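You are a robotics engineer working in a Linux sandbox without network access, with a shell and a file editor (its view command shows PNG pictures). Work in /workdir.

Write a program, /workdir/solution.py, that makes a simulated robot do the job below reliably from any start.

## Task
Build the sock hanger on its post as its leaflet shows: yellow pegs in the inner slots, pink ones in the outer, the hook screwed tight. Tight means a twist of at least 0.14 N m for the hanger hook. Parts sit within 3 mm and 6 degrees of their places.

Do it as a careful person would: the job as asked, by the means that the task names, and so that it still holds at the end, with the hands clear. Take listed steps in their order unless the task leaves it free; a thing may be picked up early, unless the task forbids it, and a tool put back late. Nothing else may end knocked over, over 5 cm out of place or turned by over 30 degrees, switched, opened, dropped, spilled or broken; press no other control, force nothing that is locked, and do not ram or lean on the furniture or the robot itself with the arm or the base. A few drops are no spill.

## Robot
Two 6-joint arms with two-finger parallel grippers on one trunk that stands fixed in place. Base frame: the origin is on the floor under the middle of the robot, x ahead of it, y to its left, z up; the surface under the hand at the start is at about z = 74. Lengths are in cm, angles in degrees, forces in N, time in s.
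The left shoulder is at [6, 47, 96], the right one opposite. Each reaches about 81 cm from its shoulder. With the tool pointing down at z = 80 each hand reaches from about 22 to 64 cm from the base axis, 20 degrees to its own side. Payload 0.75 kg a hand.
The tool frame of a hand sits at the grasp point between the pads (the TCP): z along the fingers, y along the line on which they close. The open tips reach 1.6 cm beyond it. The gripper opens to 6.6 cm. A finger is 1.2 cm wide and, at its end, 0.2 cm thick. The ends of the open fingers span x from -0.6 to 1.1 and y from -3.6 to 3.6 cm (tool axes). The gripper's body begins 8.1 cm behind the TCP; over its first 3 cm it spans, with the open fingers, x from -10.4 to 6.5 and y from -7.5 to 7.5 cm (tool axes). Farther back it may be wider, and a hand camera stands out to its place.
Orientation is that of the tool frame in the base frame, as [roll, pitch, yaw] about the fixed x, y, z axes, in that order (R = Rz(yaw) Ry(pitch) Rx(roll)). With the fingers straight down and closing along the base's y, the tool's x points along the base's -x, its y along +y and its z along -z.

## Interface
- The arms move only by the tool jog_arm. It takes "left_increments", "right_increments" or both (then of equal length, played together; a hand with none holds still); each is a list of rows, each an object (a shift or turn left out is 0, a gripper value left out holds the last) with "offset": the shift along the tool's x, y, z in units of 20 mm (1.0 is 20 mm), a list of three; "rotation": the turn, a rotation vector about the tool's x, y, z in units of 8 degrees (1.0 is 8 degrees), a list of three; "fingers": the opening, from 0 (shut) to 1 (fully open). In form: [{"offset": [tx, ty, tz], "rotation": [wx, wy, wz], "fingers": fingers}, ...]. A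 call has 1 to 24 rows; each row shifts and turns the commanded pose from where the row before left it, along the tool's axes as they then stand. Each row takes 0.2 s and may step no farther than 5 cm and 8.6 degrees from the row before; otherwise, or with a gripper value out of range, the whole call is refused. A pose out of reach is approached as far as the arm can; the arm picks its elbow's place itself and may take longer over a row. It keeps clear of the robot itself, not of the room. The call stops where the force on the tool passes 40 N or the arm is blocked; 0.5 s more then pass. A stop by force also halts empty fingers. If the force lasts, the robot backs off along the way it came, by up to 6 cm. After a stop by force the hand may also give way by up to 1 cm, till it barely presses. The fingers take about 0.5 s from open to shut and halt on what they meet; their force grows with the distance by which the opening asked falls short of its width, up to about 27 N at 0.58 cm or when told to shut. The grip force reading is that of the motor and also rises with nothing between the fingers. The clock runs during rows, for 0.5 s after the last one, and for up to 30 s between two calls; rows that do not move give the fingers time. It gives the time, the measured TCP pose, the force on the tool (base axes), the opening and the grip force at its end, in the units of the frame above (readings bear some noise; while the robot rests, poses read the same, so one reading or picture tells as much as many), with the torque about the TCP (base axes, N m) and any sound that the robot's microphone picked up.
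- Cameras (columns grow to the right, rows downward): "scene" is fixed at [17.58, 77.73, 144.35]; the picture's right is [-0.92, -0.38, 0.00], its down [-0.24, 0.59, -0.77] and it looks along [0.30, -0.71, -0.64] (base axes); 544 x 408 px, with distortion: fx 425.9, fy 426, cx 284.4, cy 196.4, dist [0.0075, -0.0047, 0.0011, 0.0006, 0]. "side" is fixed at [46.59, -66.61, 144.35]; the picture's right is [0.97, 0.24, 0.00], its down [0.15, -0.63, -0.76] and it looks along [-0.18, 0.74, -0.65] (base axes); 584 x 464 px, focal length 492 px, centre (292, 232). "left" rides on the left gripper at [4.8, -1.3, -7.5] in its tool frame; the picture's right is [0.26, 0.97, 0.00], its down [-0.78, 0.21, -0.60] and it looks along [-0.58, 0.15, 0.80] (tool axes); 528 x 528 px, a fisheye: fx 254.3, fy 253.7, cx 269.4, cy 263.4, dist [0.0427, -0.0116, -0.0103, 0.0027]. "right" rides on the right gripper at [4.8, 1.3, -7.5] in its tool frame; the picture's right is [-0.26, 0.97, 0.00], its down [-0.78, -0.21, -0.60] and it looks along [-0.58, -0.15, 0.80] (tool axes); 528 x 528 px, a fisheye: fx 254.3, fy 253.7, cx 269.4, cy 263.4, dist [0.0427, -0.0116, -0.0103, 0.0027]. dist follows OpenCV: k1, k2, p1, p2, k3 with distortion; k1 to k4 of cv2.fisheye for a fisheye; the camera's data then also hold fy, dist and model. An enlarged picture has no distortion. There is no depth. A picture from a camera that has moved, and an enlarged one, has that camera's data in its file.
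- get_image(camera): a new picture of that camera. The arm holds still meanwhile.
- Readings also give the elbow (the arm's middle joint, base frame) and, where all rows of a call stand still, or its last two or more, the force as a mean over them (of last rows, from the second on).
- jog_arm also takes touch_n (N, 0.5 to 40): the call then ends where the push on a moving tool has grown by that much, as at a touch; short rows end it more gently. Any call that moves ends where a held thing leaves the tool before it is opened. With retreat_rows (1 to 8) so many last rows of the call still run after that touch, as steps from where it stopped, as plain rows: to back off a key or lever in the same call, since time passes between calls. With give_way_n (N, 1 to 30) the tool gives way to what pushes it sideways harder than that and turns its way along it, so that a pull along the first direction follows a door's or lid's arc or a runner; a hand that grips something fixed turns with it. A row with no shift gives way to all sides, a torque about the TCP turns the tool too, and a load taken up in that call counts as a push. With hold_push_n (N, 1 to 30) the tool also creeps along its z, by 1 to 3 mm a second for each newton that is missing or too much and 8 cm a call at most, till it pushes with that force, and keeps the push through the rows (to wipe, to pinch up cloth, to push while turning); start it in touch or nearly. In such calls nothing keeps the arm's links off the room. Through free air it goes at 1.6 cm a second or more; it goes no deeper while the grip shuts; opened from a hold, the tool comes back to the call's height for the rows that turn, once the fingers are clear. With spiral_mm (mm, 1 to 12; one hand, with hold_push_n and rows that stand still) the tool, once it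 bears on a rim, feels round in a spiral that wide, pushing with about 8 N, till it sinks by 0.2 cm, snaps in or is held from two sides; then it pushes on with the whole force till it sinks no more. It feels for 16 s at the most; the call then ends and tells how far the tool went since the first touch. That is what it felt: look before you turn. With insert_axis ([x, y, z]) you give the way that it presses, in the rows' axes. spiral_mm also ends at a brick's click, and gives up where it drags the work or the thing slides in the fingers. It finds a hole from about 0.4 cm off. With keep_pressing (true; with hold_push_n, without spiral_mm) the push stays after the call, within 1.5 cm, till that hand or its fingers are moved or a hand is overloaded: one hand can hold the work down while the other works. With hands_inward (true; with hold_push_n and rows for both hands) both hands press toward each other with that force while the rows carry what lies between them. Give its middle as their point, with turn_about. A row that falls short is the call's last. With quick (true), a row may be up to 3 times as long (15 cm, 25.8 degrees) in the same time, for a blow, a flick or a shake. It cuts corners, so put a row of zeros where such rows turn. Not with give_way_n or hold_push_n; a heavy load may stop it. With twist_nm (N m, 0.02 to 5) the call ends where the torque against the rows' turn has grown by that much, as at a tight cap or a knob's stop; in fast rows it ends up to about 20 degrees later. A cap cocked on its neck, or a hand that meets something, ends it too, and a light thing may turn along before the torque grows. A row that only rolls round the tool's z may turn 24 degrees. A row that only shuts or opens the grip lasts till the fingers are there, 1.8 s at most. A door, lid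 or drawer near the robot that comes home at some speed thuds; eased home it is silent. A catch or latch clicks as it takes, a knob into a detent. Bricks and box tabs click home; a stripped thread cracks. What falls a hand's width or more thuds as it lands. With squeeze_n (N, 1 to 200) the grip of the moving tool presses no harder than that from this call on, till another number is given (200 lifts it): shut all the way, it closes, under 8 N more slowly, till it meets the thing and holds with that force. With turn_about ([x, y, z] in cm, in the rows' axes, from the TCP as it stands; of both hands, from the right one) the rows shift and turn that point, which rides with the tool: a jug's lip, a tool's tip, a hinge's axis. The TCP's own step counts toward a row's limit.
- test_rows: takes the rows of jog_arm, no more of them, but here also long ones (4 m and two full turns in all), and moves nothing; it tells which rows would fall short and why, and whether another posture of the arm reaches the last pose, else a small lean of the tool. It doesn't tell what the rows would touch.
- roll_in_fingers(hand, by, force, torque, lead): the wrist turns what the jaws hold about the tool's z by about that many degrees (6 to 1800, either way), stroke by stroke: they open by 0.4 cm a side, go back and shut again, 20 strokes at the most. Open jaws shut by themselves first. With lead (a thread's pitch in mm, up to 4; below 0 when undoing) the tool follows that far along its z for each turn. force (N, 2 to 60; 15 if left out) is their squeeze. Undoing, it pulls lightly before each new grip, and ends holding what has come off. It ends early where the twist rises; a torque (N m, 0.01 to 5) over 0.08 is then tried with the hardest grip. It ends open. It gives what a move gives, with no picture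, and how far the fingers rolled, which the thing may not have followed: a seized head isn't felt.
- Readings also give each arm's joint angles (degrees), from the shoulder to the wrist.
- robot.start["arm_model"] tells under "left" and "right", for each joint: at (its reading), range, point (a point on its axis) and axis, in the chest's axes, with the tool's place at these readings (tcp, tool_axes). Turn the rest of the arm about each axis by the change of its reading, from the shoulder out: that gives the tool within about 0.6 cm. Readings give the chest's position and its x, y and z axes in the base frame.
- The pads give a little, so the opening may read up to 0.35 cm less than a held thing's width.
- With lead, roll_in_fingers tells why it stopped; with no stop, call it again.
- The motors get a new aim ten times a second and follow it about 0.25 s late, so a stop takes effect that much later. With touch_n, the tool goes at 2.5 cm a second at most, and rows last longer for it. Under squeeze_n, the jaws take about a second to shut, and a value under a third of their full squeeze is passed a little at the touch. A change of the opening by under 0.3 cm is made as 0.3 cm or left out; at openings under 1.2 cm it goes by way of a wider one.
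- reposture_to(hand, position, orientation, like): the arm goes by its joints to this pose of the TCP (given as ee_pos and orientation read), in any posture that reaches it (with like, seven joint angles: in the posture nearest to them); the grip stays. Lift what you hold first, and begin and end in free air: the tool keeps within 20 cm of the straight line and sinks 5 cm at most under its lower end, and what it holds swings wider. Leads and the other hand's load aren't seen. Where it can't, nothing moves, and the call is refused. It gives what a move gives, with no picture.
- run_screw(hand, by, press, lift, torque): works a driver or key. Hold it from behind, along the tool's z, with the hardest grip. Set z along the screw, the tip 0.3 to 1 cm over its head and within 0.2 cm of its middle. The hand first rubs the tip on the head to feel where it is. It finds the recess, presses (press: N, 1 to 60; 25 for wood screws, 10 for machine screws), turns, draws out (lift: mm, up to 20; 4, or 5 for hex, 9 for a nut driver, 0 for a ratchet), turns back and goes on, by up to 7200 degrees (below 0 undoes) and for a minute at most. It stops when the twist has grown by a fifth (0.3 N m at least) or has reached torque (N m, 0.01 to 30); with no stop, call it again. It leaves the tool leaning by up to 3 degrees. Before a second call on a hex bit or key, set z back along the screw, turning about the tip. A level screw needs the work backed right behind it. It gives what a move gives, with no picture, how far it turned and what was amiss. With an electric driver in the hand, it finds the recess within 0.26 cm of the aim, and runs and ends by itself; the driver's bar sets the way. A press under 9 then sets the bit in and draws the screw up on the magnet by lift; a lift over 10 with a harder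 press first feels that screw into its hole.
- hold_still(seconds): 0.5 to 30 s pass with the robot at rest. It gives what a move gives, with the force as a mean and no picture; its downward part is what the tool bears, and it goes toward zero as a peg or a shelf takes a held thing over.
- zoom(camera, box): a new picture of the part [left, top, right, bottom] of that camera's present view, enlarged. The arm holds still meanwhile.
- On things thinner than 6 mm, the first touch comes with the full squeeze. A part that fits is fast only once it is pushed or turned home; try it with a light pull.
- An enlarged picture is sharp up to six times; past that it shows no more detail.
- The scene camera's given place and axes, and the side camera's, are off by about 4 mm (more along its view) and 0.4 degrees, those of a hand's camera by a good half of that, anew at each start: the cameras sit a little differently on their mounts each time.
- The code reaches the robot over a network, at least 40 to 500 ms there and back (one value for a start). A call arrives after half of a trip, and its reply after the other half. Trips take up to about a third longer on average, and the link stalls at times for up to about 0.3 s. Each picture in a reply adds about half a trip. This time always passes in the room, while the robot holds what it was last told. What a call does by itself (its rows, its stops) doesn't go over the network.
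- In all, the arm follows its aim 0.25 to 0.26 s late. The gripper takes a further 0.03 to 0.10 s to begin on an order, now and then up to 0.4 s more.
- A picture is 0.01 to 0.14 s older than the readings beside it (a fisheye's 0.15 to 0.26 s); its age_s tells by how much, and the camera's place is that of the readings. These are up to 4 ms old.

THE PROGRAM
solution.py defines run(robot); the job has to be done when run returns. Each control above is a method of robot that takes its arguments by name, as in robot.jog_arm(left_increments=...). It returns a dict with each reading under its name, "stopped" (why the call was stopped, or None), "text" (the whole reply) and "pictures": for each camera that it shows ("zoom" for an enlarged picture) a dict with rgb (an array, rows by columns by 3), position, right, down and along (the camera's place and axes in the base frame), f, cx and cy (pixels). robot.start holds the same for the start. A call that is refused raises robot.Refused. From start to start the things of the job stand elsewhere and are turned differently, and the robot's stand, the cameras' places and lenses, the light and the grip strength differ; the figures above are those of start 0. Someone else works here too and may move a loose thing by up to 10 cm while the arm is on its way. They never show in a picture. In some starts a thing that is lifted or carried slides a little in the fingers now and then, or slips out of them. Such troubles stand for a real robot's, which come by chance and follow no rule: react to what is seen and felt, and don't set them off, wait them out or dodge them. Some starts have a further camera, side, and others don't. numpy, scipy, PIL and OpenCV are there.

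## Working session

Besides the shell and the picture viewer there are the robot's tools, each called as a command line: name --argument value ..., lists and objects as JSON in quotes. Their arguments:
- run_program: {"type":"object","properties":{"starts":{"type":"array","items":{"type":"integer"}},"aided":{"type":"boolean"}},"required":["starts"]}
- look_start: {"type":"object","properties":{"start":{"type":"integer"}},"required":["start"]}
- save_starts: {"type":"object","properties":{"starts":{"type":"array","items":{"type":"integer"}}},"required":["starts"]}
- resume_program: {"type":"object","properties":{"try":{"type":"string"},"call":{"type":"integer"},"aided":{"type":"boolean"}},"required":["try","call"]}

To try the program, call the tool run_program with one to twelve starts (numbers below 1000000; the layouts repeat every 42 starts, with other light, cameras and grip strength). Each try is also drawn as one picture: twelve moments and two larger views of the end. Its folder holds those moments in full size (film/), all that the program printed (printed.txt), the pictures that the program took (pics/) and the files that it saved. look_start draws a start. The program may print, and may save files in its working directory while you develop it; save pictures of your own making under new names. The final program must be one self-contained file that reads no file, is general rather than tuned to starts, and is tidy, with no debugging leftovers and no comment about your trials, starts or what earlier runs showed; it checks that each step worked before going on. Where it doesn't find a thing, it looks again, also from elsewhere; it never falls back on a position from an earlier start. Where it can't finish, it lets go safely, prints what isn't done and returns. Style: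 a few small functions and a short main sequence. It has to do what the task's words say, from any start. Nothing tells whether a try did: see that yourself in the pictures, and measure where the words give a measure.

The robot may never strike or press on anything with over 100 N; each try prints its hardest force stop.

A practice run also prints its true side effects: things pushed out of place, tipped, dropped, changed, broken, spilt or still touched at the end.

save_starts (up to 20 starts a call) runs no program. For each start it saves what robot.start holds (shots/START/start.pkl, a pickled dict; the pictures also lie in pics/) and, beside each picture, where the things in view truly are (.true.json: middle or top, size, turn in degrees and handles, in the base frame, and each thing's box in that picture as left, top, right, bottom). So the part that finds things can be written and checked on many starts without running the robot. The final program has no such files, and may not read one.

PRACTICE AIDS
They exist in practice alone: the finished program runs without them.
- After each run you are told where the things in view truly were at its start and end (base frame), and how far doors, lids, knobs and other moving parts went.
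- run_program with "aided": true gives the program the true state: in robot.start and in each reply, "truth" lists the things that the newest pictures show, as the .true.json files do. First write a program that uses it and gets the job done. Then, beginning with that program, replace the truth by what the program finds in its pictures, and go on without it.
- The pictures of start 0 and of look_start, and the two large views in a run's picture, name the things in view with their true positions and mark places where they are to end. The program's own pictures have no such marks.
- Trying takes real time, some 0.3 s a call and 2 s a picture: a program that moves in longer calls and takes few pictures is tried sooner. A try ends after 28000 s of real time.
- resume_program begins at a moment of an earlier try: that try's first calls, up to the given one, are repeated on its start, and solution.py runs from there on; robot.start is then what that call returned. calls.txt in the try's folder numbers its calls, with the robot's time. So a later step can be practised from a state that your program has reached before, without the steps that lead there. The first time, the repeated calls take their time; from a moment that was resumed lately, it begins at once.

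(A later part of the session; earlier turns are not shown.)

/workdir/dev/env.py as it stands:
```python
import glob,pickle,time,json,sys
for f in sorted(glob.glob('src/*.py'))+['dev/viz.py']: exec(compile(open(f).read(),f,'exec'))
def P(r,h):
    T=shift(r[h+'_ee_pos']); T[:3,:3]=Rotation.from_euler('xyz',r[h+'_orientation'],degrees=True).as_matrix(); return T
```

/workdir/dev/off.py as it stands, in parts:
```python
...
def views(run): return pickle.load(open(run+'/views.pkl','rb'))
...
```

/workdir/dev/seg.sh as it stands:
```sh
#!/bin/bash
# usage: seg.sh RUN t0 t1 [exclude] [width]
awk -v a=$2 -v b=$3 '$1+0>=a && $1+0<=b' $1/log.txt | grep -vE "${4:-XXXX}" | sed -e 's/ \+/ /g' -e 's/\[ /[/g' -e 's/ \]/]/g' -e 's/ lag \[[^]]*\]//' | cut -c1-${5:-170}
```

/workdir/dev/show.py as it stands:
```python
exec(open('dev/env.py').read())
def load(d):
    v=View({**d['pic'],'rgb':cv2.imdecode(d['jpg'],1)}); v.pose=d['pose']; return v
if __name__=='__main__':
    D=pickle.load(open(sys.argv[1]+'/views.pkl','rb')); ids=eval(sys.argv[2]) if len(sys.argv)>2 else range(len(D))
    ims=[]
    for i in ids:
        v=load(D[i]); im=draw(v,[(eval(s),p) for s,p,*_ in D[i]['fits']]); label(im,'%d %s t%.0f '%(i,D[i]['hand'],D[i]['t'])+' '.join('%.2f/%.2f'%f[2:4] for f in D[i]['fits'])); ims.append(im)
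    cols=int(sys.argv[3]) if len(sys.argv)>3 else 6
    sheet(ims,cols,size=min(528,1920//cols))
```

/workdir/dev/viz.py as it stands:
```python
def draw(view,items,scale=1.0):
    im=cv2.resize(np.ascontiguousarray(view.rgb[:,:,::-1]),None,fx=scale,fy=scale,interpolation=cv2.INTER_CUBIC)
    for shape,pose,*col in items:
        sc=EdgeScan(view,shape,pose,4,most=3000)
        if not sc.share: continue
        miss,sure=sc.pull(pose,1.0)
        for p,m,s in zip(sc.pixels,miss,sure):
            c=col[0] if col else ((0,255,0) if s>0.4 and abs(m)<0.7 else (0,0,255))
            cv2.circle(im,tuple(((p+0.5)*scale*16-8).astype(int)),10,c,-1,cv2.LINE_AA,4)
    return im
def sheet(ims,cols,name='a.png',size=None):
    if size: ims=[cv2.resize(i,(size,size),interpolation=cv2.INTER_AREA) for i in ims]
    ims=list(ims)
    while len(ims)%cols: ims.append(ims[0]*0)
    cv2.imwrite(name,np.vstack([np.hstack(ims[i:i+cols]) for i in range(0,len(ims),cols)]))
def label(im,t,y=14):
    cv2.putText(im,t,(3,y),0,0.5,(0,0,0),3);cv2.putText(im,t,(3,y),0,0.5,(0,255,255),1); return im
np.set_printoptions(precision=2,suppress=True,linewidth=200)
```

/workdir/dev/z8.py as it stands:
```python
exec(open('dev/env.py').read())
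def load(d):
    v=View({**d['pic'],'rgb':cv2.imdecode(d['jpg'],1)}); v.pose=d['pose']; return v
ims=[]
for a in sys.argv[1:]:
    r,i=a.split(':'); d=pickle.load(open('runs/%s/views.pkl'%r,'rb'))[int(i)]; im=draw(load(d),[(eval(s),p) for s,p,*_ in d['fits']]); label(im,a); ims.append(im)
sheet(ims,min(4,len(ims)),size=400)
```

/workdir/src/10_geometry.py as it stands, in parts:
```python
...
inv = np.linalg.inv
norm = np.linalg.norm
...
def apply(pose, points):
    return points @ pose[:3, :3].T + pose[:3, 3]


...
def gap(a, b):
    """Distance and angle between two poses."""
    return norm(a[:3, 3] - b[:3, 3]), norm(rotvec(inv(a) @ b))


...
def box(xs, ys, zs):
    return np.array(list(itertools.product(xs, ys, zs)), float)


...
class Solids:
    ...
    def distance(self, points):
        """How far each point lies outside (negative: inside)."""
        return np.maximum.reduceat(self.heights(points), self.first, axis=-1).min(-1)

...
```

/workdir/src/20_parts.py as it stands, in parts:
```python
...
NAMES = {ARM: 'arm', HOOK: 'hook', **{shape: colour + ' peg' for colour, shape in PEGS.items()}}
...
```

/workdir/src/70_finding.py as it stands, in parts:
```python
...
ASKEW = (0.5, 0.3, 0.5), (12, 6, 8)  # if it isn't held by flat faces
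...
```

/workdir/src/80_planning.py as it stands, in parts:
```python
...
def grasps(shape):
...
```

```bash
cd /workdir && for a in "41 165 180" "41 872 886" "41 955 966" "46 840 852"; do set -- $a; echo "== $a"; dev/seg.sh runs/042_start$1 $2 $3 "TEXT|LOOK" 200 | tail -9; done; python - <<'EOF'
import pickle
D=pickle.load(open('/workdir/runs/042_start41/views.pkl','rb')); last=None
for i,d in enumerate(D):
    h=[t for t in d['truth'] or [] if 'hub' in t['name']]
    if h and (last is None or max(abs(a-b) for a,b in zip(h[0]['centre'],last))>0.25): last=h[0]['centre']; print(i,round(d['t']),last,h[0]['yaw'])
EOF
```

```text
== 41 165 180
 168.9 r 6 q [18. 26. 117. 27. 63. 30.] p [31.77 -30.18 79.4] err [0.09 -0.08 -0.29] F [1.4, -0.7, 2.0] [-0.03, 0.11, 0.06] w 4.3 
 170.2 r 3 q [18. 26. 117. 28. 62. 30.] p [31.66 -30.07 79.43] err [-0.03 0.04 -0.26] F [3.4, 1.0, -2.6] [-0.03, 0.08, 0.11] w 4.3 
 171.4 r 3 q [18. 26. 117. 28. 62. 30.] p [31.68 -30.03 79.7] err [-0.01 0.08 0.01] F [2.2, 0.8, -2.7] [0.03, -0.1, -0.02] w 4.3 
 171.4 locate HOOK n 15 m 0.78 s 0.95 mid [33.18 -30.98 77.51] moved [0.04 -0.04 0.01] [0. -0. 0.] 
 173.4 r 4 q [19. 27. 118. 29. 60. 29.] p [31.13 -29.68 78.31] err [0.09 0.05 -0.12] F [0.5, -0.1, 1.8] [0.01, 0.04, 0.05] w 4.3 
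 174.4 r 1 q [19. 27. 118. 29. 60. 29.] p [31.09 -29.68 78.28] err [0.04 0.04 -0.15] F [1.6, -1.3, 5.8] [-0.04, 0.08, 0.09] w 2.7 
 176.5 r 7 q [19. 21. 118. 27. 66. 33.] p [30.99 -29.71 82.52] err [0. 0. 0.] F [0.9, -0.1, -3.4] [0.01, -0.11, -0.05] w 0.0 stopped in row 7 (right hand): the held thing left the tool; the commanded 
 176.5 STEP pick_up TROUBLE the right hand was stopped: stopped in row 7 (right hand): the held thing left the tool; the commanded pose is now the measured one
 178.6 r 1 q [19. 21. 118. 27. 66. 32.] p [30.99 -29.7 82.53] err [0. 0.01 0.01] F [-0.7, 0.6, 0.6] [-0.02, -0.03, 0.04] w 1.0 
== 41 872 886
 876.3 r 6 q [17. 21. 105. -2. 46. 18.] p [47.59 -35.19 84.38] err [-0.08 0.26 -0.29] F [0.7, -1.0, 0.9] [0.02, 0.13, -0.01] w 3.77 
 877.5 r 3 q [16. 21. 105. -3. 46. 19.] p [47.59 -35.47 84.46] err [-0.07 -0.02 -0.21] F [4.9, 1.3, -1.7] [0.06, -0.05, 0.02] w 3.77 
 878.7 r 3 q [16. 20. 105. -3. 46. 19.] p [47.63 -35.62 84.74] err [-0.03 -0.17 0.07] F [1.6, 0.4, -2.7] [0.1, -0.09, 0.0] w 3.77 
 878.7 locate PEGS['yellow'] n 15 m 0.75 s 1.00 mid [47.83 -35.47 78.83] moved [0.04 -0.02 -0.01] [-0.1 -0.5 -0.3] 
 880.5 r 4 q [16. 22. 106. -4. 44. 19.] p [47.87 -35.56 83.25] err [-0.01 -0.09 0.07] F [1.1, 0.2, 0.8] [0.01, 0.09, -0.04] w 3.77 
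 881.5 r 1 q [16. 22. 106. -4. 44. 19.] p [47.88 -35.51 83.21] err [0. -0.05 0.03] F [1.1, 1.2, 6.0] [-0.04, 0.22, -0.01] w 2.1 
 883.0 r 10 q [16. 18. 104. -4. 50. 19.] p [47.79 -35.65 87.01] err [0. 0. 0.] F [-0.1, -0.6, -3.1] [0.06, -0.09, 0.04] w 0.0 stopped in row 5 (right hand): the held thing left the tool; the commanded
 883.0 STEP pick_up TROUBLE the right hand was stopped: stopped in row 5 (right hand): the held thing left the tool; the commanded pose is now the measured one
 885.1 r 1 q [16. 18. 104. -4. 50. 19.] p [47.78 -35.63 87.01] err [-0.01 0.02 -0.] F [0.6, 0.0, -0.1] [-0.01, 0.02, 0.04] w 1.0 
== 41 955 966
 956.3 r 6 q [11. 8. 125. -2. 40. 13.] p [39.86 -40.59 84.54] err [0.31 -0.2 -0.22] F [0.3, 0.1, 2.6] [-0.01, 0.11, -0.02] w 3.8 
 957.5 r 3 q [12. 7. 126. -2. 39. 14.] p [39.55 -40.6 84.5] err [-0. -0.21 -0.26] F [4.7, 0.8, -0.9] [0.0, 0.05, -0.01] w 3.8 
 958.8 r 3 q [12. 7. 126. -2. 40. 14.] p [39.36 -40.41 84.56] err [-0.2 -0.02 -0.2] F [0.0, -0.6, -2.8] [0.12, -0.1, -0.02] w 3.8 
 960.0 r 3 q [12. 7. 126. -2. 40. 14.] p [39.65 -40.31 84.91] err [0.09 0.08 0.15] F [1.6, 0.4, -2.5] [-0.04, 0.13, -0.01] w 3.8 
 960.0 locate PEGS['yellow'] n 15 m 0.73 s 1.00 mid [39.64 -40.44 78.9] moved [0.04 -0.06 -0.03] [-0.6 0.3 -0.5] 
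 961.8 r 4 q [12. 10. 126. -4. 37. 16.] p [40. -40.43 83.23] err [0.19 -0.03 -0.01] F [-2.4, -1.1, 1.6] [0.06, -0.01, 0.01] w 3.8 
 962.8 r 1 q [12. 10. 126. -4. 37. 16.] p [40.08 -40.39 83.23] err [0.27 0.01 -0.01] F [-1.5, 0.5, 0.6] [0.01, 0.05, 0.01] w 2.1 
 964.2 r 10 q [13. 4. 124. -3. 45. 15.] p [39.74 -40.3 87.27] err [0. 0. 0.] F [0.1, -0.9, -3.0] [0.01, -0.12, 0.04] w 0.0 stopped in row 5 (right hand): the held thing left the tool; the commanded po
 964.2 STEP pick_up TROUBLE the right hand was stopped: stopped in row 5 (right hand): the held thing left the tool; the commanded pose is now the measured one
== 46 840 852
 842.4 r 8 q [26. 30. 81. -3. 62. 28.] p [51.97 -25.66 88.35] err [0.11 -0.07 0.05] F [5.1, 1.7, -0.1] [-0.02, 0.15, -0.05] w 3.78 
 842.4 locate PEGS['yellow'] n 15 m 0.77 s 1.00 mid [52.45 -25.51 78.7] moved [0.08 0.08 -0.3] [0.1 -0.4 0.1] 
 844.6 r 6 q [26. 34. 82. -4. 57. 28.] p [52.45 -25.44 84.6] err [0.09 0.09 0.07] F [0.9, 0.0, 0.8] [-0.03, 0.11, 0.0] w 3.78 
 844.6 locate PEGS['yellow'] n 15 m 0.72 s 1.00 mid [52.43 -25.47 78.83] moved [-0.01 0.05 0.13] [0.4 -0.5 0.2] 
 846.4 r 4 q [26. 35. 83. -4. 54. 28.] p [52.61 -25.29 83.27] err [0.1 0.22 0.09] F [-0.1, -0.1, 1.7] [-0.04, 0.13, 0.0] w 3.78 
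 847.6 r 3 q [26. 35. 83. -4. 54. 28.] p [52.56 -25.44 83.02] err [0.05 0.07 -0.15] F [3.1, 2.1, 3.7] [-0.09, 0.07, 0.01] w 3.78 
 848.6 r 1 q [26. 35. 83. -4. 54. 28.] p [52.56 -25.55 83.05] err [0.05 -0.04 -0.12] F [4.4, 1.1, 2.0] [-0.08, 0.08, 0.0] w 2.09 
 850.1 r 10 q [26. 32. 81. -4. 60. 28.] p [52.47 -25.67 87.18] err [0. 0. 0.] F [-0.2, -0.1, -2.5] [0.05, -0.1, 0.0] w 0.0 stopped in row 5 (right hand): the held thing left the tool; the commanded po
 850.1 STEP pick_up TROUBLE the right hand was stopped: stopped in row 5 (right hand): the held thing left the tool; the commanded pose is now the measured one
0 8 [40.2, -4.0, 83.4] -45.0
236 1133 [38.2, -5.6, 83.4] -44.0
```

```bash
cd /workdir && dev/seg.sh runs/042_start41 1095 1175 "TEXT|YAW" 190 | head -75; python dev/show.py runs/042_start41 "range(229,247)" 6
```

```text
1095.5 r 10 q [9. 19. 96. 16. 64. -88.] p [47.71 -35.42 90.54] err [0.03 -0.05 -0.16] F [-0.3, -0.3, -3.4] [0.04, -0.09, -0.05] w 1.3 
1095.5 LOOK 219 right call 637
1095.5 locate PEGS['yellow'] n 15 m 0.78 s 0.73 mid [47.69 -35.33 86.16] moved [0.03 0.05 0.03] [-0.9 -0.5 -0.3] 
1095.5 STEP pick_up None cpu 1.0
1095.5 STEP choose PEGS['yellow'] [47.7 -35.4 86.1] | r tip[0. -0.1 0.5] z[-0.3 -0. -1.] x[1. 0. -0.3] w1.4 | cost 4.2 seat [45.8 1.1 83.2] entry [0. 1. 0.] cpu 0.6
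1097.9 r 3 q [14. 11. 98. 16. 68. -82.] p [44.73 -32.38 94.99] err [0.04 -0.04 0.06] F [4.0, 1.0, 0.5] [0.03, -0.12, -0.02] w 1.3 
1101.7 r 16 q [45. 48. 35. 13. 81. 1.] p [46.62 -0.76 96.84] err [-0.21 0.05 0.11] F [-7.3, -6.2, -2.4] [0.12, -0.05, -0.03] w 1.3 
1101.7 LOOK 220 right call 640
1101.7 locate PEGS['yellow'] n 27 m 0.74 s 0.79 mid [46.27 0.12 92.56] moved [0.18 0.14 0.03] [2.8 -3.5 -2.5] 
1101.7 LOOK 221 right call 641
1101.7 locate ARM n 15 m 0.75 s 0.55 mid [45.89 1.43 84.2] moved [-0.12 0.11 0.19] [1. 1.5 2.] 
1105.5 r 7 q [44. 59. 20. 14. 93. -1.] p [46.07 -0.86 92.61] err [-0.38 -0.8 -1.51] F [0.5, 1.3, 6.7] [0.27, -0.18, -0.06] w 1.3 
1106.8 r 3 q [44. 59. 21. 15. 94. -0.] p [45.91 -1.34 92.45] err [-0.54 -1.29 -1.67] F [5.8, 2.2, 21.4] [0.13, -0.01, -0.02] w 1.3 
1106.8 LOOK 222 right call 644
1106.8 locate PEGS['yellow'] n 15 m 0.41 s 0.75 mid [45.15 -0.78 88.28] moved [0.17 0.12 0.1] [1.7 -2.2 -1.4] REJECTED
1106.8 LOOK 223 right call 645
1106.8 locate ARM n 27 m 0.49 s 0.38 mid [45.82 1.02 83.72] moved [-0.07 -0.41 -0.48] [-0.3 1.9 -0.2] REJECTED
1106.8 FIT past [0.04] h -1.04 rot [-13.5 -4.5 -1.1] F [5.8, 2.2, 21.4] goal [45.69 1.15 85.7] [0. 0. 2.]
1109.8 r 3 q [44. 59. 21. 15. 94. -0.] p [45.82 -1.35 92.37] err [-0.63 -1.3 -1.75] F [4.4, 2.9, 21.9] [0.11, 0.06, -0.08] w 1.3 
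1109.8 LOOK 224 right call 647
1109.8 locate PEGS['yellow'] n 15 m 0.34 s 0.72 mid [45.11 -0.81 87.96] moved [0.24 0.11 -0.14] [-1.2 1.4 0.1] REJECTED
1109.8 LOOK 225 right call 648
1109.8 locate ARM n 27 m 0.47 s 0.39 mid [45.91 1.09 83.53] moved [0.02 -0.34 -0.68] [-1.6 1.9 -0.3] REJECTED
1109.8 FIT past [-0.04] h -1.11 rot [-13.6 -4.7 -1.1] F [4.4, 2.9, 21.9] goal [45.69 1.15 85.7] [0. 0. 2.]
1112.7 r 3 q [44. 59. 21. 15. 94. -0.] p [45.79 -1.35 92.33] err [-0.66 -1.3 -1.79] F [4.5, 1.4, 20.7] [0.1, 0.06, -0.03] w 1.3 
1112.7 LOOK 226 right call 650
1112.7 locate PEGS['yellow'] n 15 m 0.35 s 0.72 mid [44.97 -1.04 88.08] moved [0.14 -0.12 0.02] [-3.6 2.7 1.] REJECTED
1112.7 LOOK 227 right call 651
1112.7 locate ARM n 27 m 0.49 s 0.38 mid [45.8 0.96 83.73] moved [-0.1 -0.48 -0.47] [-0.9 3.8 -0.1] REJECTED
1112.7 FIT past [-0.07] h -1.15 rot [-13.7 -4.9 -1.1] F [4.5, 1.4, 20.7] goal [45.69 1.15 85.7] [0. 0. 2.]
1115.4 r 3 q [44. 59. 21. 15. 94. -0.] p [45.78 -1.35 92.29] err [-0.67 -1.3 -1.83] F [3.7, 1.3, 21.5] [0.15, 0.09, -0.05] w 1.3 
1115.4 LOOK 228 right call 653
1115.4 locate PEGS['yellow'] n 15 m 0.33 s 0.72 mid [44.96 -1.06 88.1] moved [0.15 -0.13 0.08] [-3. 2. 1.3] REJECTED
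1115.4 LOOK 229 right call 654
1115.4 locate ARM n 27 m 0.48 s 0.39 mid [45.78 0.95 83.73] moved [-0.12 -0.49 -0.47] [-0.9 3.9 -0.1] REJECTED
1115.4 FIT past [-0.08] h -1.19 rot [-13.7 -4.9 -1.1] F [3.7, 1.3, 21.5] goal [45.69 1.15 85.7] [0. 0. 2.]
1118.5 r 5 q [45. 62. 16. 15. 94. -1.] p [46.15 -0.35 92.28] err [-0.55 -0.54 -0.44] F [-1.7, -2.4, 12.1] [-0.23, 0.21, 0.06] w 1.3 
1120.1 r 5 q [44. 61. 18. 15. 93. -1.] p [46.36 -0.43 92.19] err [-0.74 -0.25 -0.53] F [0.6, 1.4, 15.5] [0.32, 0.0, -0.13] w 1.3 
1120.1 LOOK 230 right call 657
1120.1 locate PEGS['yellow'] n 15 m 0.64 s 0.73 mid [45.72 0.39 88.14] moved [0.18 0.26 0.24] [4.2 -2.1 -1.6] 
1120.1 LOOK 231 right call 658
1120.1 locate ARM n 15 m 0.42 s 0.33 mid [45.88 1. 83.75] moved [-0.02 -0.44 -0.45] [-1. 2.9 -0.1] REJECTED
1120.1 FIT past [-0.35] h -1.09 rot [-14.9 2.5 -1.] F [0.6, 1.4, 15.5] goal [45.69 1.15 85.7] [0. 0. 2.]
1125.8 r 20 q [51. 64. 18. -0. 99. 1.] p [43.54 -1.59 87.49] err [-1.17 -1.53 -3.99] F [-0.9, -1.6, 5.5] [0.35, -0.04, -0.04] w 1.02 
1125.8 LOOK 232 right call 660
1125.8 locate PEGS['yellow'] n 15 m 0.00 s 0.00 mid [43.23 -2.09 83.34] moved [0. 0.01 -0.] [-0.1 -0. -0.1] REJECTED
1125.8 LOOK 233 right call 661
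1125.8 locate ARM n 15 m 0.00 s 0.00 mid [45.89 1.43 84.2] moved [0. -0. 0.] [0. 0. -0.] REJECTED
1125.8 FIT past [0.44] h -5.82 rot [0.5 -7.7 -0.1] F [-0.9, -1.6, 5.5] goal [45.69 1.15 85.7] [0. 0. 2.]
1125.8 STEP enter True cpu 1.0
1128.3 r 7 q [51. 67. 12. -1. 101. 1.] p [43.73 -1.41 87.56] err [-1.05 -1.56 -3.1] F [-1.5, -3.2, 16.4] [-0.23, 0.71, 0.07] w 1.02 
1128.3 LOOK 234 right call 663
1128.3 locate PEGS['yellow'] n 15 m 0.00 s 0.00 mid [43.44 -1.87 83.4] moved [-0.01 0.02 -0.] [0. -0.1 0.] REJECTED
1128.3 LOOK 235 right call 664
1128.3 locate ARM n 15 m 0.00 s 0.00 mid [45.89 1.43 84.2] moved [0. 0. 0.] [-0. 0. -0.] REJECTED
1128.3 FIT past [0.48] h -5.77 rot [0.8 -7.2 -0.2] F [-1.5, -3.2, 16.4] goal [45.69 1.15 85.7] [0. 0. 2.]
1128.3 STEP push True cpu 0.2
1129.7 r 1 q [51. 64. 19. -1. 99. 1.] p [43.35 -1.98 87.63] err [-0.38 -0.58 0.07] F [1.5, 1.5, 22.7] [1.07, -0.07, 0.11] w 1.1 
1130.7 r 1 q [50. 63. 20. -1. 100. 2.] p [43.59 -2.56 87.35] err [-0.14 -1.15 -0.2] F [4.5, 3.4, 26.9] [0.13, 0.06, -0.13] w 2.9 
1132.7 r 7 q [50. 64. 17. -2. 110. 2.] p [41.67 -4.69 89.02] err [-1.27 -1.51 -3.] F [-0.3, -0.6, 0.0] [0.01, -0.02, -0.05] w 3.0 
1132.7 LOOK 236 right call 668
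1132.7 locate ARM n 27 m 0.41 s 0.22 mid [45.26 1.15 84.06] moved [-0.63 -0.28 -0.14] [0.7 -0.1 1.1] REJECTED
1132.7 LOOK 237 right call 669
1140.4 r 17 q [54. 46. 31. 11. 88. -125.] p [37.87 4.1 100.48] err [-0.13 -0.1 -0.74] F [1.1, 1.9, -1.8] [0.08, -0.1, -0.06] w 3.0 
1141.4 r 2 q [48. 43. 31. 13. 92. -129.] p [41.41 -0.42 103.56] err [0.21 -0.39 -0.47] F [7.2, 7.4, 2.6] [-0.01, -0.02, -0.03] w 3.0 
1142.4 r 2 q [48. 37. 46. 13. 83. -133.] p [41.3 -1.33 100.76] err [-0.06 -0.14 -0.51] F [5.6, 7.0, 1.9] [-0.08, 0.03, 0.04] w 3.0 
1143.5 r 2 q [42. 46. 32. 14. 89. -137.] p [47.11 -3.83 99.75] err [0.26 -0.56 -0.28] F [-6.4, -5.6, -3.8] [0.03, -0.1, -0.06] w 3.0 
1144.7 r 3 q [43. 47. 34. 14. 85. -137.] p [46.67 -2.13 97.23] err [-0.26 -0.14 -0.09] F [1.1, 0.5, 2.4] [-0.02, 0.1, 0.04] w 3.0 
1144.7 LOOK 238 right call 675
1144.7 locate ARM n 27 m 0.82 s 0.67 mid [43.98 -0.31 84.03] moved [-1.91 -1.74 -0.18] [-0.3 0.1 1.3] 
1144.7 LOOK 239 right call 676
1155.3 r 32 q [62. 36. 53. -49. 88. 136.] p [44.59 -7.07 103.86] err [-0.09 -0.03 -0.46] F [3.6, 7.5, 0.6] [-0.02, 0.05, -0.03] w 3.0 
1157.3 r 7 q [74. 45. 60. -52. 76. 158.] p [36.36 2.54 92.13] err [0.25 -0.1 0.02] F [-0.4, 0.3, 1.6] [-0.06, 0.04, -0.06] w 3.0 
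1157.3 LOOK 240 right call 680
1157.3 locate ARM n 15 m 0.74 s 0.61 mid [44.18 -0.34 83.98] moved [0.2 -0.03 -0.05] [0.1 0.3 1.1] 
```

View /workdir/a.png

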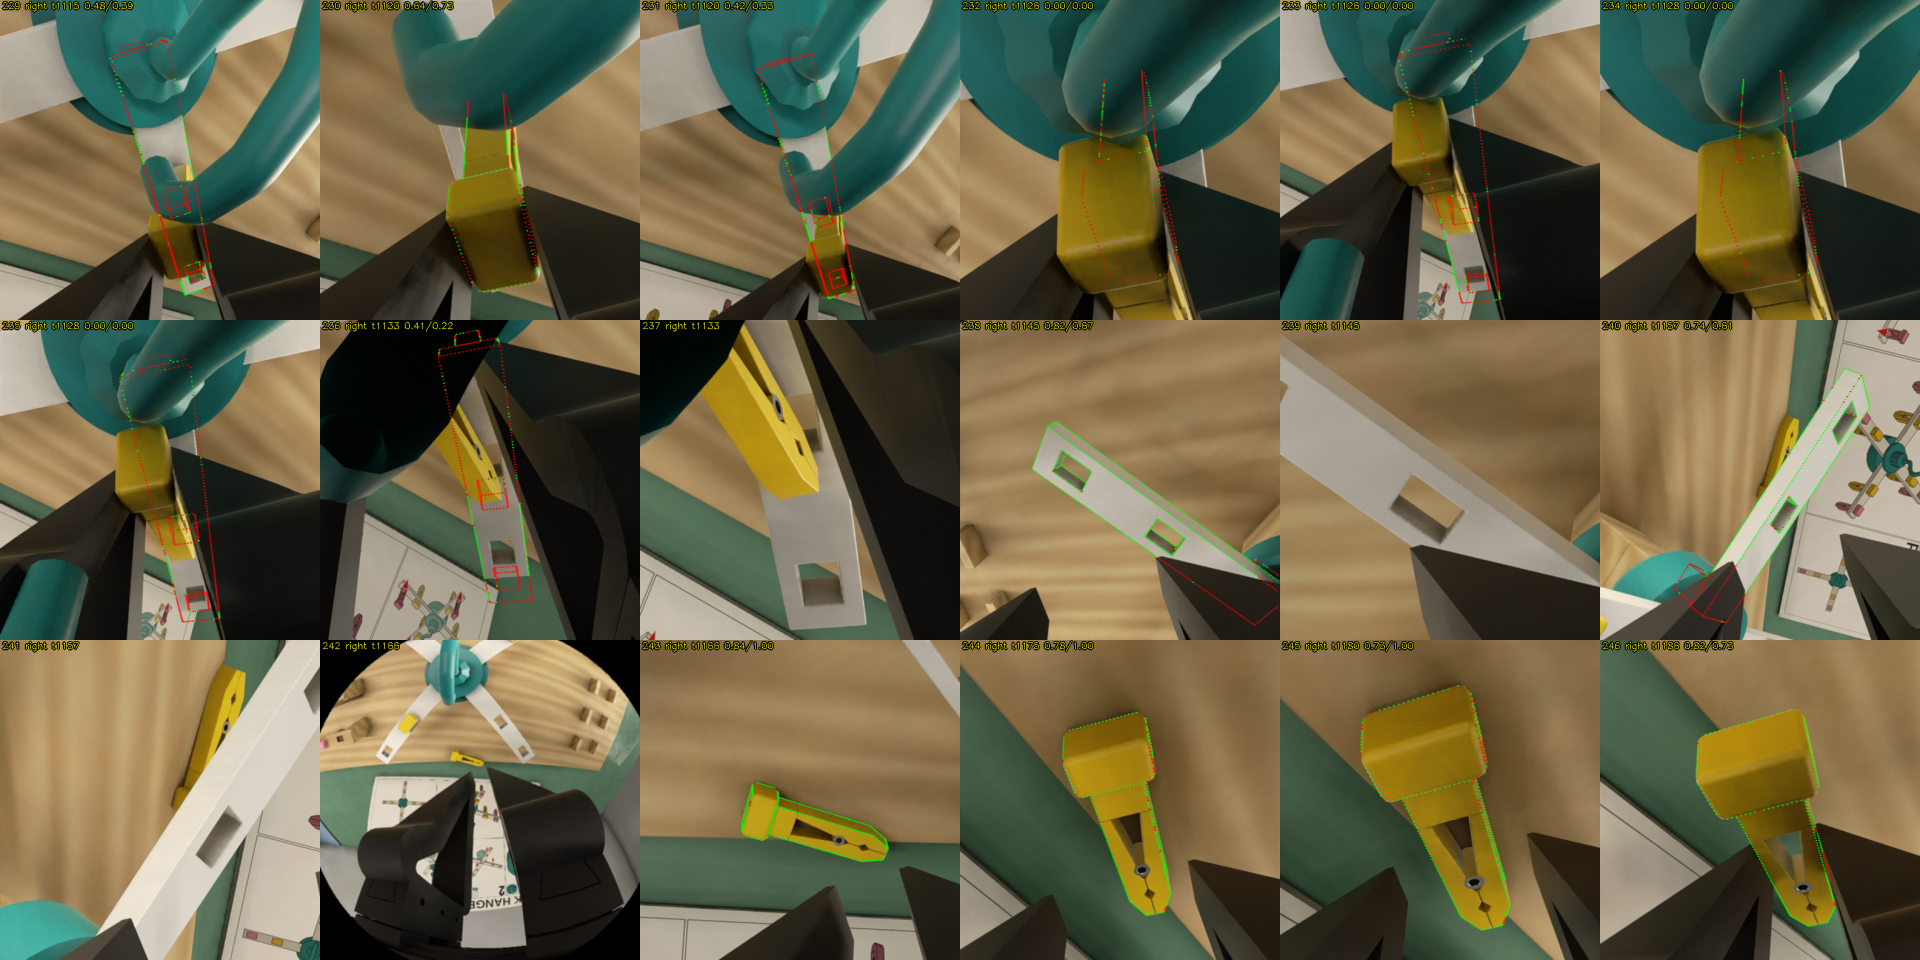

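```bash
cd /workdir && cat > dev/z10.py <<'EOF'
import glob,re,numpy as np
np.set_printoptions(precision=2,suppress=True,linewidth=200)
R=[]
for f in glob.glob('runs/04[12]*/log.txt')+glob.glob('runs/039*/log.txt'):
    for l in open(f):
        m=re.match(r' *([\d.]+) ([lr]) (\d+) +q \[(.*?)\] p \[(.*?)\] err \[(.*?)\] lag \[(.*?)\] F \[(.*?)\]',l)
        if m and int(m[3])>2 and 'stopped' not in l:
            q,e,lag=[np.array(m[k].split(),float) for k in (4,6,7)]; R.append((q[2],np.linalg.norm(e),e[2],lag[2],f,float(m[1])))
A=np.array([r[:4] for r in R])
for lo,hi in ((0,18),(18,21),(21,24),(24,27),(27,30),(30,34),(34,40),(40,50),(50,70),(70,170)):
    s=A[(A[:,0]>=lo)&(A[:,0]<hi)]
    if len(s): print(lo,hi,len(s),np.percentile(s[:,1],[50,90,100]),np.percentile(s[:,2],[0,10,50]),np.percentile(s[:,3],[10,50,90]))
from collections import Counter
print(Counter((r[4][5:-8],int(r[5]//50*50)) for r in R if r[0]<27))
EOF
python dev/z10.py
```

```text
0 18 6 [1.15 3.61 3.63] [-3.1  -3.05 -1.09] [-0.89  0.27  3.62]
18 21 3 [1.75 3.89 4.43] [-3.99 -3.49 -1.51] [-3.18 -1.84 -1.54]
21 24 6 [2.22 2.33 2.34] [-1.83 -1.81 -1.71] [-4.92 -4.61  3.42]
24 27 6 [0.36 0.48 0.5 ] [-0.47 -0.45 -0.14] [-0.82  0.71  2.16]
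27 30 31 [0.35 0.64 1.19] [-1.19 -0.44  0.01] [-0.87  1.26  2.69]
30 34 114 [0.26 0.64 3.21] [-2.55 -0.28  0.09] [-0.91  0.66  2.13]
34 40 286 [0.28 0.66 1.35] [-1.29 -0.42  0.04] [-1.03  0.26  1.74]
40 50 1032 [0.28 0.59 1.33] [-1.27 -0.34  0.03] [-1.05  0.09  1.22]
50 70 3003 [0.31 0.72 3.14] [-1.65 -0.45  0.01] [-0.87  0.13  1.19]
70 170 6942 [0.25 0.52 1.84] [-1.63 -0.25  0.01] [-0.82 -0.02  0.7 ]
Counter({('042_start41', 1100): 10, ('041_start28', 950): 2, ('039_start55', 650): 2, ('041_start30', 1550): 1, ('041_start99', 600): 1, ('041_start28', 1200): 1, ('041_start106', 600): 1, ('041_start106', 1250): 1, ('039_start55', 800): 1, ('039_start64', 1250): 1})
```

```bash
cd /workdir && for a in "46 385 430" "76 450 480" "44 540 566" "45 165 195" "43 915 930"; do set -- $a; echo "== $a"; dev/seg.sh runs/042_start$1 $2 $3 "^ *[0-9.]+ [lr] |TEXT|YAW|survey|recover" 170 | awk '/LOOK/{v=$3; next}{print v, $0}' | tail -12; done
```

```text
== 46 385 430
98  386.9 STEP insert None cpu 4.4
98  386.9 STEP truth [('hanger arm', [51.0, 1.9, 83.4], 6)]
98  386.9 CHECKPOINT 232 arm
98  386.9 STEP choose ARM [53. 32.1 75.9] | l tip[10.1 0. 0.1] z[-0.7 0. -0.7] x[0.7 0. -0.7] w2.2 > r tip[2.6 0. 0.2] z[0. 0. -1.] x[1. 0. 0.] w2.2 | cost 2.5 seat [39.3 -1
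99  397.8 locate ARM n 27 m 0.63 s 1.00 mid [52.75 31.87 75.69] moved [-0.23 -0.2 -0.17] [-3.7 6. -2.1] REJECTED
99  397.8 STEP pick_up TROUBLE the arm isn't where it was
101  405.6 IDENT 101 ARM m 0.81 s 0.96 [52.7 31.98 75.88] tilt 18 OK true (array([-0. , -0.22, 0.08]), 17) cpu 3.2
101  405.6 STEP choose ARM [52.8 32. 76.] | l tip[10.6 0. 0.6] z[-0.7 0. -0.7] x[0.7 0. -0.7] w2.2 > r tip[2.6 0. 0.2] z[0. 0. -1.] x[1. 0. 0.] w2.2 | cost 2.6 seat [39.3 -10
102  416.7 locate ARM n 27 m 0.64 s 1.00 mid [52.74 31.87 75.66] moved [-0.07 -0.18 -0.38] [-2.7 6.7 -1.8] REJECTED
102  416.7 STEP pick_up TROUBLE the arm isn't where it was
104  424.8 IDENT 104 ARM m 0.81 s 0.92 [52.7 31.98 75.85] tilt 17 OK true (array([0. , -0.22, 0.05]), 17) cpu 3.5
104  424.8 STEP choose ARM [52.8 32. 76.] | l tip[13.2 0. 0.4] z[-0.5 0. -0.9] x[-0.9 0. 0.5] w2.2 > r tip[2.6 0. 0.2] z[0. 0. -1.] x[1. 0. 0.] w2.2 | cost 2.6 seat [39.3 -10
== 76 450 480
86  456.7 locate HUB n 15 m 0.80 s 0.60 mid [40.19 -4.37 84.49] moved [0.12 -0.07 -0.03] [0. -0.1 -0.6] 
87  456.7 STEP inspect 0.0744373390631603 cpu 0.9
87  456.7 STEP insert None cpu 4.8
87  456.7 STEP truth [('hanger arm', [34.5, 1.8, 83.8], 3)]
87  456.7 CHECKPOINT 222 arm
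87  456.7 STEP choose ARM [49.2 28.4 76.6] | l tip[10.1 0. 0.1] z[-0.7 0. -0.7] x[0.7 0. -0.7] w2.2 > r tip[2.6 0. 0.3] z[0.3 0. -1.] x[-1. 0. -0.3] w2.2 | cost 0.0 seat [46
88  466.9 locate ARM n 27 m 0.34 s 0.97 mid [48.78 29.06 75.99] moved [-0.44 0.66 -0.64] [4.7 9.4 0.8] REJECTED
88  466.9 STEP pick_up TROUBLE the arm isn't where it was
90  476.3 IDENT 90 ARM m 0.78 s 0.93 [42.75 23.73 76.2] tilt 179 OK true (array([0.25, -0.27, -0.2]), 180) cpu 3.0
90  476.3 STEP choose ARM [42.7 23.7 76.3] | l tip[10.5 0. 0.8] z[0. 0. 1.] x[-1. 0. 0.] w2.2 > r tip[2.6 0. 0.4] z[0.5 0. -0.9] x[-0.9 0. -0.5] w2.2 | cost 0.0 seat [46. 1.
== 44 540 566
109  549.2 locate ARM n 27 m 0.64 s 0.49 mid [36.34 -9.77 94.34] moved [-2.99 4.23 1.36] [2. -8.2 -56.3] 
109  549.2 STEP hand_over None cpu 3.8
109  549.2 STEP choose ARM [36.4 -9.9 94.4] | r tip[2.4 2.2 -0.1] z[0.2 -0.1 -1.] x[1. -0.1 0.2] w2.2 > l tip[5. -0.4 0.5] z[-0.7 -0.7 0.] x[0.7 -0.7 0.] w1.0 > r tip[2.6 0. 
110  555.8 locate ARM n 27 m 0.52 s 0.61 mid [39.07 -4. 91.84] moved [-0.45 0.13 -0.53] [-3.1 -1.3 1.2] REJECTED
111  563.6 locate ARM n 27 m 0.31 s 0.78 mid [38.34 -4.76 92.2] moved [-1.18 -0.62 -0.17] [-0.7 1.6 -0.9] REJECTED
111  563.6 STEP hand_over TROUBLE the arm isn't where it was
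112  563.6 locate ARM n 27 m 0.52 s 0.56 mid [39.53 -4.18 92.59] moved [-0.06 -0.09 -0.15] [0.3 0.6 -0.9] REJECTED
== 45 165 195
44  170.1 IDENT 44 PEGS['yellow'] m 0.85 s 0.60 [52.86 -21.03 77.88] tilt 1 OK true (array([0.16, -1.03, -1.12]), 0) cpu 1.8
44  170.1 STEP missing []
44  170.1 STEP choose HOOK [31.8 -21.6 77.6] | r tip[0.4 -0. 1.3] z[0.7 -0. -0.7] x[-0.7 0. -0.7] w2.7 | cost 0.1 seat [33.9 -23.5 80.] entry [-1. -0. -0.] cpu 3.7
45  181.0 locate HOOK n 27 m 0.27 s 0.91 mid [33.29 -20.94 73.75] moved [1.5 0.71 -3.81] [-2.6 -5.2 15.9] REJECTED
45  181.0 STEP pick_up TROUBLE the hook isn't where it was
47  186.4 IDENT 47 HOOK m 0.79 s 0.90 [35.18 -23.7 76.8] tilt 107 OK true (array([-0.32, -0.7 , 0.3]), 105) cpu 7.8
47  186.4 STEP choose HOOK [35.2 -23.7 76.8] | r tip[0. 0.4 1.3] z[0. 0.7 -0.7] x[0. 0.7 0.7] w2.7 | cost 0.0 seat [33.9 -23.5 80.] entry [-1. -0. -0.] cpu 1.8
== 43 915 930
191  916.9 locate PEGS['yellow'] n 27 m 0.53 s 1.00 mid [52.72 -9.49 78.84] moved [-0.53 0.6 -0.6] [0.1 0.5 -0.] REJECTED
191  926.3 STEP pick_up TROUBLE the fingers missed the yellow peg
```

```bash
cd /workdir && dev/seg.sh runs/042_start43 905 945 "TEXT|YAW" 170 | head -32; python dev/z8.py 042_start43:190 042_start43:191 042_start46:99 042_start46:102 042_start44:107 042_start44:108 042_start44:109 042_start44:110
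```

```text
 908.3 r 1 q [58. 40. 52. -4. 69. 11.] p [38.94 3.77 95.63] err [0.19 -0.14 -0.17] F [6.0, 7.7, 0.6] [-0.09, 0.06, 0.01] w 3.8 
 910.7 r 9 q [30. 44. 59. 22. 66. -66.] p [53.22 -12.14 88.33] err [0.28 0.35 0.02] F [0.8, -0.1, 0.8] [-0.1, 0.08, 0.01] w 3.8 
 910.7 LOOK 190 right call 553
 910.7 locate PEGS['yellow'] n 27 m 0.57 s 1.00 mid [53.25 -10.09 79.44] moved [0.29 0.2 0.19] [-0. -0.5 -0.2] 
 913.4 r 6 q [31. 48. 58. 22. 63. -66.] p [53.33 -10.57 85.49] err [0.15 0.37 0.21] F [-5.5, -3.6, 0.7] [-0.04, 0.13, 0.04] w 3.8 
 914.5 r 3 q [31. 47. 58. 21. 62. -66.] p [53.6 -10.5 85.46] err [0.41 0.45 0.19] F [6.9, 4.1, -0.8] [-0.02, 0.12, 0.07] w 3.8 
 915.7 r 3 q [31. 47. 59. 21. 63. -66.] p [53.19 -10.8 85.] err [0.01 0.14 -0.27] F [7.7, 4.3, -1.4] [0.07, -0.02, -0.04] w 3.8 
 916.9 r 3 q [31. 47. 59. 21. 63. -66.] p [53.11 -10.87 85.06] err [-0.07 0.08 -0.21] F [2.4, 1.9, -1.9] [0.04, -0.1, -0.03] w 3.8 
 916.9 LOOK 191 right call 558
 916.9 locate PEGS['yellow'] n 27 m 0.53 s 1.00 mid [52.72 -9.49 78.84] moved [-0.53 0.6 -0.6] [0.1 0.5 -0.] REJECTED
 919.1 r 4 q [32. 49. 58. 21. 62. -66.] p [53.33 -10.18 84.36] err [0.13 0.19 0.47] F [-5.4, -2.9, 0.4] [-0.01, 0.11, 0.03] w 3.8 
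 920.3 r 3 q [32. 49. 58. 21. 61. -66.] p [53.4 -10.14 84.16] err [0.2 0.23 0.27] F [-1.8, -0.5, 0.7] [-0.04, -0.09, 0.01] w 3.8 
 921.5 r 3 q [32. 49. 58. 21. 62. -66.] p [53.16 -10.31 83.87] err [-0.04 0.07 -0.02] F [-2.8, -1.5, 0.9] [-0.06, 0.0, -0.01] w 3.8 
 922.6 r 1 q [32. 49. 58. 21. 62. -66.] p [53.06 -10.2 83.88] err [-0.14 0.17 -0.] F [-3.4, -2.3, 1.6] [-0.02, -0.01, 0.02] w 1.28 
 923.4 r 1 q [32. 49. 58. 21. 62. -66.] p [53.07 -10.19 83.89] err [0.01 0.01 0.] F [-3.5, -3.1, 0.1] [-0.05, 0.1, 0.04] w 1.28 
 924.4 r 1 q [32. 49. 58. 21. 62. -66.] p [53.04 -10.12 83.9] err [-0.02 0.08 0.01] F [-3.1, -2.7, 0.5] [-0.03, 0.07, 0.03] w 3.8 
 926.3 r 7 q [30. 44. 59. 21. 66. -66.] p [53.08 -11.82 88.2] err [0.09 0.21 -0.32] F [4.9, 3.0, -2.0] [0.08, -0.09, -0.04] w 3.8 
 926.3 STEP pick_up TROUBLE the fingers missed the yellow peg
 928.4 r 1 q [30. 44. 59. 21. 66. -66.] p [52.96 -11.92 88.27] err [-0.03 0.11 -0.25] F [0.9, 0.8, -1.7] [0.06, -0.07, -0.03] w 0.96 
 932.2 r 16 q [37. 42. 42. -3. 86. 49.] p [52.61 -12.75 97.77] err [0.46 0.28 0.1] F [5.0, 2.4, -0.3] [0.02, 0.05, 0.0] w 0.96 
 932.2 LOOK 192 right call 569
 932.2 LOOK 193 right call 570
 932.2 IDENT 193 PEGS['yellow'] m 0.84 s 1.00 [53.17 -10.2 78.69] tilt 2 OK true (array([0.37, -0.3 , -0.31]), 0) cpu 1.5
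 932.2 STEP survey None cpu 2.1
 932.2 STEP recover None cpu 2.2
 932.2 STEP choose PEGS['yellow'] [53.2 -10.1 79.3] | r tip[0. -0. 0.5] z[0. -0.4 -0.9] x[0. 0.9 -0.4] w2.2 > l tip[0. 0.4 -2.7] z[0. 0.8 -0.6] x[0. 0.6 0.8] w1.5 | cost 
 938.0 r 1 q [37. 42. 42. -3. 86. 49.] p [52.66 -12.77 98.] err [0.51 0.26 0.34] F [0.3, -0.6, -1.3] [0.09, -0.11, -0.02] w 3.76 
 939.6 r 5 q [45. 40. 65. -18. 59. 52.] p [51.25 -9.63 88.41] err [0.24 0.49 0.1] F [5.3, 5.8, -1.5] [-0.05, 0.15, -0.01] w 3.76 
 939.6 LOOK 194 right call 573
 939.6 locate PEGS['yellow'] n 15 m 0.76 s 1.00 mid [53.17 -10.13 78.99] moved [-0.03 0.01 -0.26] [0.4 -0. 0.1] 
 941.8 r 6 q [44. 44. 64. -18. 55. 52.] p [52.63 -9.68 85.08] err [0.32 0.48 0.25] F [-5.0, -3.2, 0.7] [-0.07, 0.08, -0.03] w 3.76 
 943.0 r 3 q [44. 44. 64. -18. 55. 52.] p [52.78 -9.71 85.15] err [0.46 0.46 0.33] F [1.7, 1.5, -1.9] [0.04, 0.0, -0.01] w 3.76 
```

View /workdir/a.png

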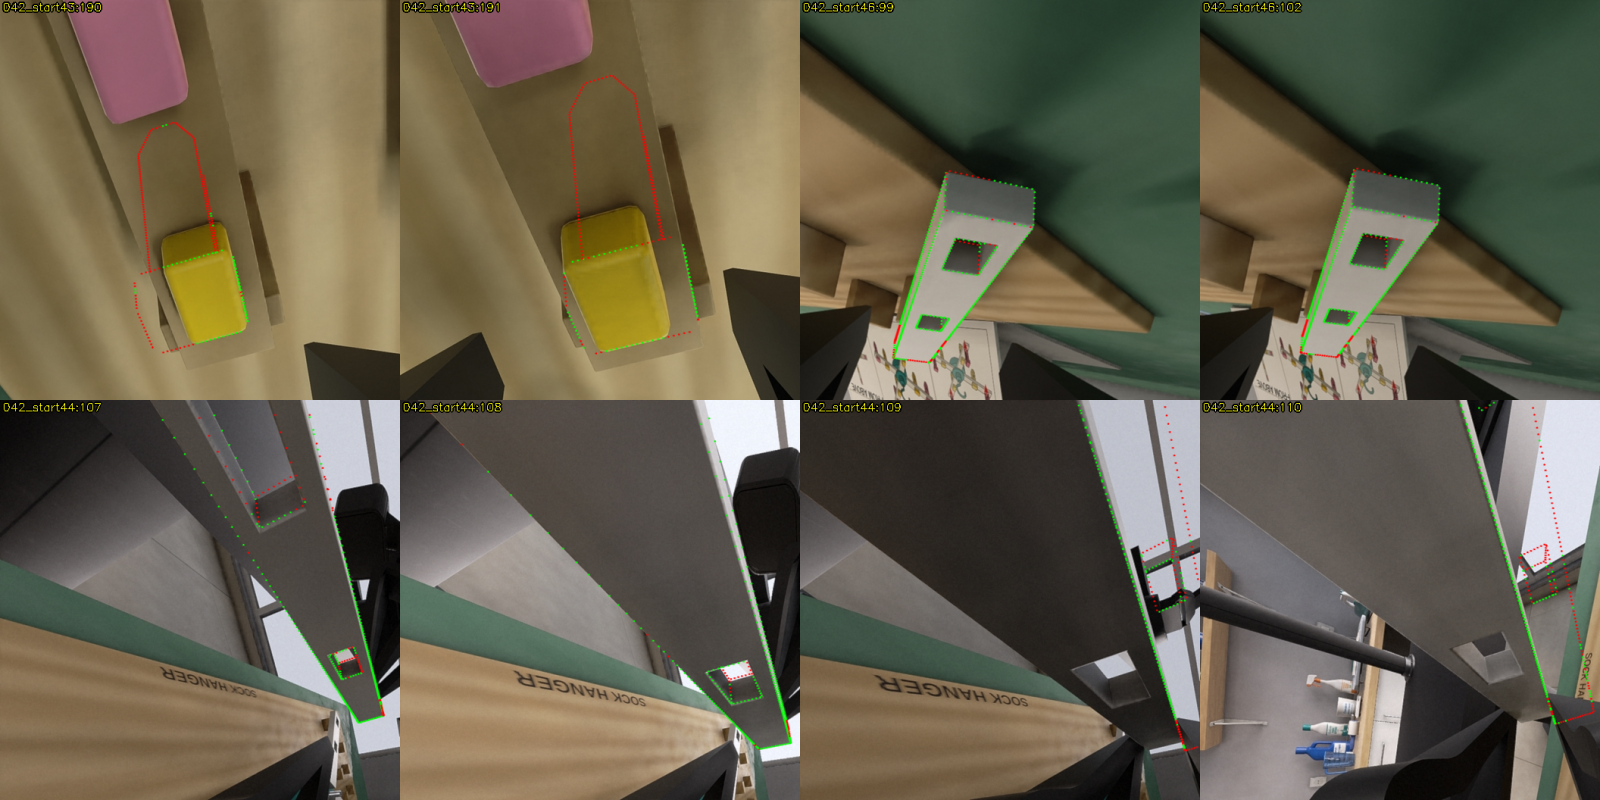

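```bash
cd /workdir && cat > dev/z7.py <<'EOF'
exec(open('dev/env.py').read())
np.set_printoptions(precision=2,suppress=True,linewidth=200)
PAD=box((-0.2,0.33,0.85),[0],(-1.5,-0.5,0.5,1.5))
def depths(s,T,w): return np.array([s.distance(apply(T,PAD+side*w/2*Y)).min() for side in (1,-1)])
for s in NAMES: print(NAMES[s],[np.round(np.percentile([abs(depths(s,g.pose,g.width)).max() for g in grasps(s) if (g.slack is ASKEW)==k],[50,90,100]),2) for k in (0,1)])
R=[]
for f in sorted(glob.glob('runs/03[89]_*/views.pkl')+glob.glob('runs/04[12]_*/views.pkl')):
    D=pickle.load(open(f,'rb')); n=0
    for i,d in enumerate(D):
        for s,p,m,sh,g in d['fits']:
            if g is None or s=='HUB' or m<0.55: continue
            s=eval(s); dist=lambda p:depths(s,inv(d['mount']@p),d['opening'])
            if abs(dist(g)).max()<0.33:
                R.append(abs(dist(p)).max())
                if R[-1]>0.42: print(f[5:-10],i,NAMES[s],dist(p),'m %.2f w %.1f'%(m,d['opening']),'moved %.1f %.0f'%gap(p,g))
print(len(R),np.percentile(R,[50,90,99,99.9]))
EOF
python dev/z7.py | tail -40
```

```text
arm [array([0., 0., 0.]), array([0.14, 0.39, 0.74])]
hook [array([0.  , 0.04, 0.06]), array([0.05, 0.13, 0.24])]
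yellow peg [array([0.  , 0.  , 0.35]), array([0.35, 0.61, 0.83])]
pink peg [array([0.  , 0.  , 0.35]), array([0.35, 0.61, 0.83])]
038_start14 287 pink peg [0.81 0.75] m 0.66 w 2.1 moved 1.5 32
038_start14 335 pink peg [0.45 0.42] m 0.78 w 2.2 moved 0.5 8
038_start15 103 arm [-0.34  0.48] m 0.56 w 2.1 moved 2.8 19
038_start15 400 arm [0.33 0.44] m 0.68 w 1.3 moved 0.4 3
038_start18 267 pink peg [0.42 0.35] m 0.66 w 1.3 moved 0.4 1
038_start22 291 pink peg [-0.45  0.34] m 0.60 w 2.1 moved 1.7 42
039_start23 56 hook [2.55 2.25] m 0.67 w 0.7 moved 5.4 27
039_start25 347 arm [0.52 0.22] m 0.74 w 1.4 moved 0.2 2
039_start25 349 arm [0.55 0.28] m 0.77 w 1.4 moved 0.3 2
039_start25 351 arm [0.52 0.23] m 0.76 w 1.4 moved 0.3 1
039_start64 74 arm [-0.08  0.79] m 0.57 w 0.9 moved 1.2 8
039_start64 310 pink peg [1.11 1.28] m 0.61 w 2.1 moved 2.1 40
041_start106 340 arm [0.45 0.3 ] m 0.79 w 1.4 moved 0.2 2
041_start30 313 pink peg [2.55 2.48] m 0.73 w 2.1 moved 3.8 48
041_start34 318 pink peg [1.94 1.88] m 0.71 w 2.1 moved 3.1 40
041_start34 349 pink peg [1.94 1.84] m 0.74 w 2.1 moved 3.1 39
042_start37 304 arm [0.47 0.49] m 0.79 w 1.4 moved 0.3 2
042_start39 206 yellow peg [0.61 0.54] m 0.82 w 2.1 moved 1.5 2
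042_start43 315 arm [0.5  0.38] m 0.78 w 1.4 moved 0.5 4
042_start43 316 arm [0.45 0.18] m 0.75 w 1.4 moved 0.5 2
042_start44 109 arm [-0.01  2.07] m 0.64 w 2.1 moved 3.5 57
042_start45 345 arm [0.29 0.45] m 0.79 w 1.4 moved 0.2 2
042_start45 349 arm [0.42 0.45] m 0.75 w 1.4 moved 0.3 1
3853 [0.08 0.13 0.33 1.94]
```

```bash
cd /workdir && python dev/z8.py 042_start39:205 042_start39:206 042_start39:208 039_start64:74; grep -A1 "LOOK 20[4-9] " runs/042_start39/log.txt | grep locate | cut -c1-160
```

```text
 930.1   locate PEGS['yellow'] n 15 m 0.82 s 0.79 mid [ 44.84 -29.5   78.64] moved [-0.02 -0.01 -0.18] [0.3 0.  0. ] 
 935.6   locate PEGS['yellow'] n 15 m 0.83 s 0.67 mid [ 44.81 -29.59  86.13] moved [-0.12 -0.05  0.19] [ 0.  -0.4  0. ] 
 941.9   locate PEGS['yellow'] n 15 m 0.82 s 0.75 mid [34.26 -2.86 91.07] moved [-0.16  0.63 -1.38] [-0.5 -1.3 -0.7] 
 950.2   locate PEGS['yellow'] n 27 m 0.77 s 0.97 mid [34.37 -3.6  92.31] moved [ 0.12 -0.74  1.27] [ 0.2  2.7 -0.4] 
 954.5   locate PEGS['yellow'] n 15 m 0.72 s 0.95 mid [34.39 -3.58 92.12] moved [ 0.01  0.02 -0.19] [ 1.3 -0.3  1.8] 
 966.8   locate PEGS['yellow'] n 15 m 0.76 s 0.77 mid [34.49 -3.46 92.12] moved [-0.11 -0.09  0.2 ] [-0.6 -0.  -0.5] 
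```

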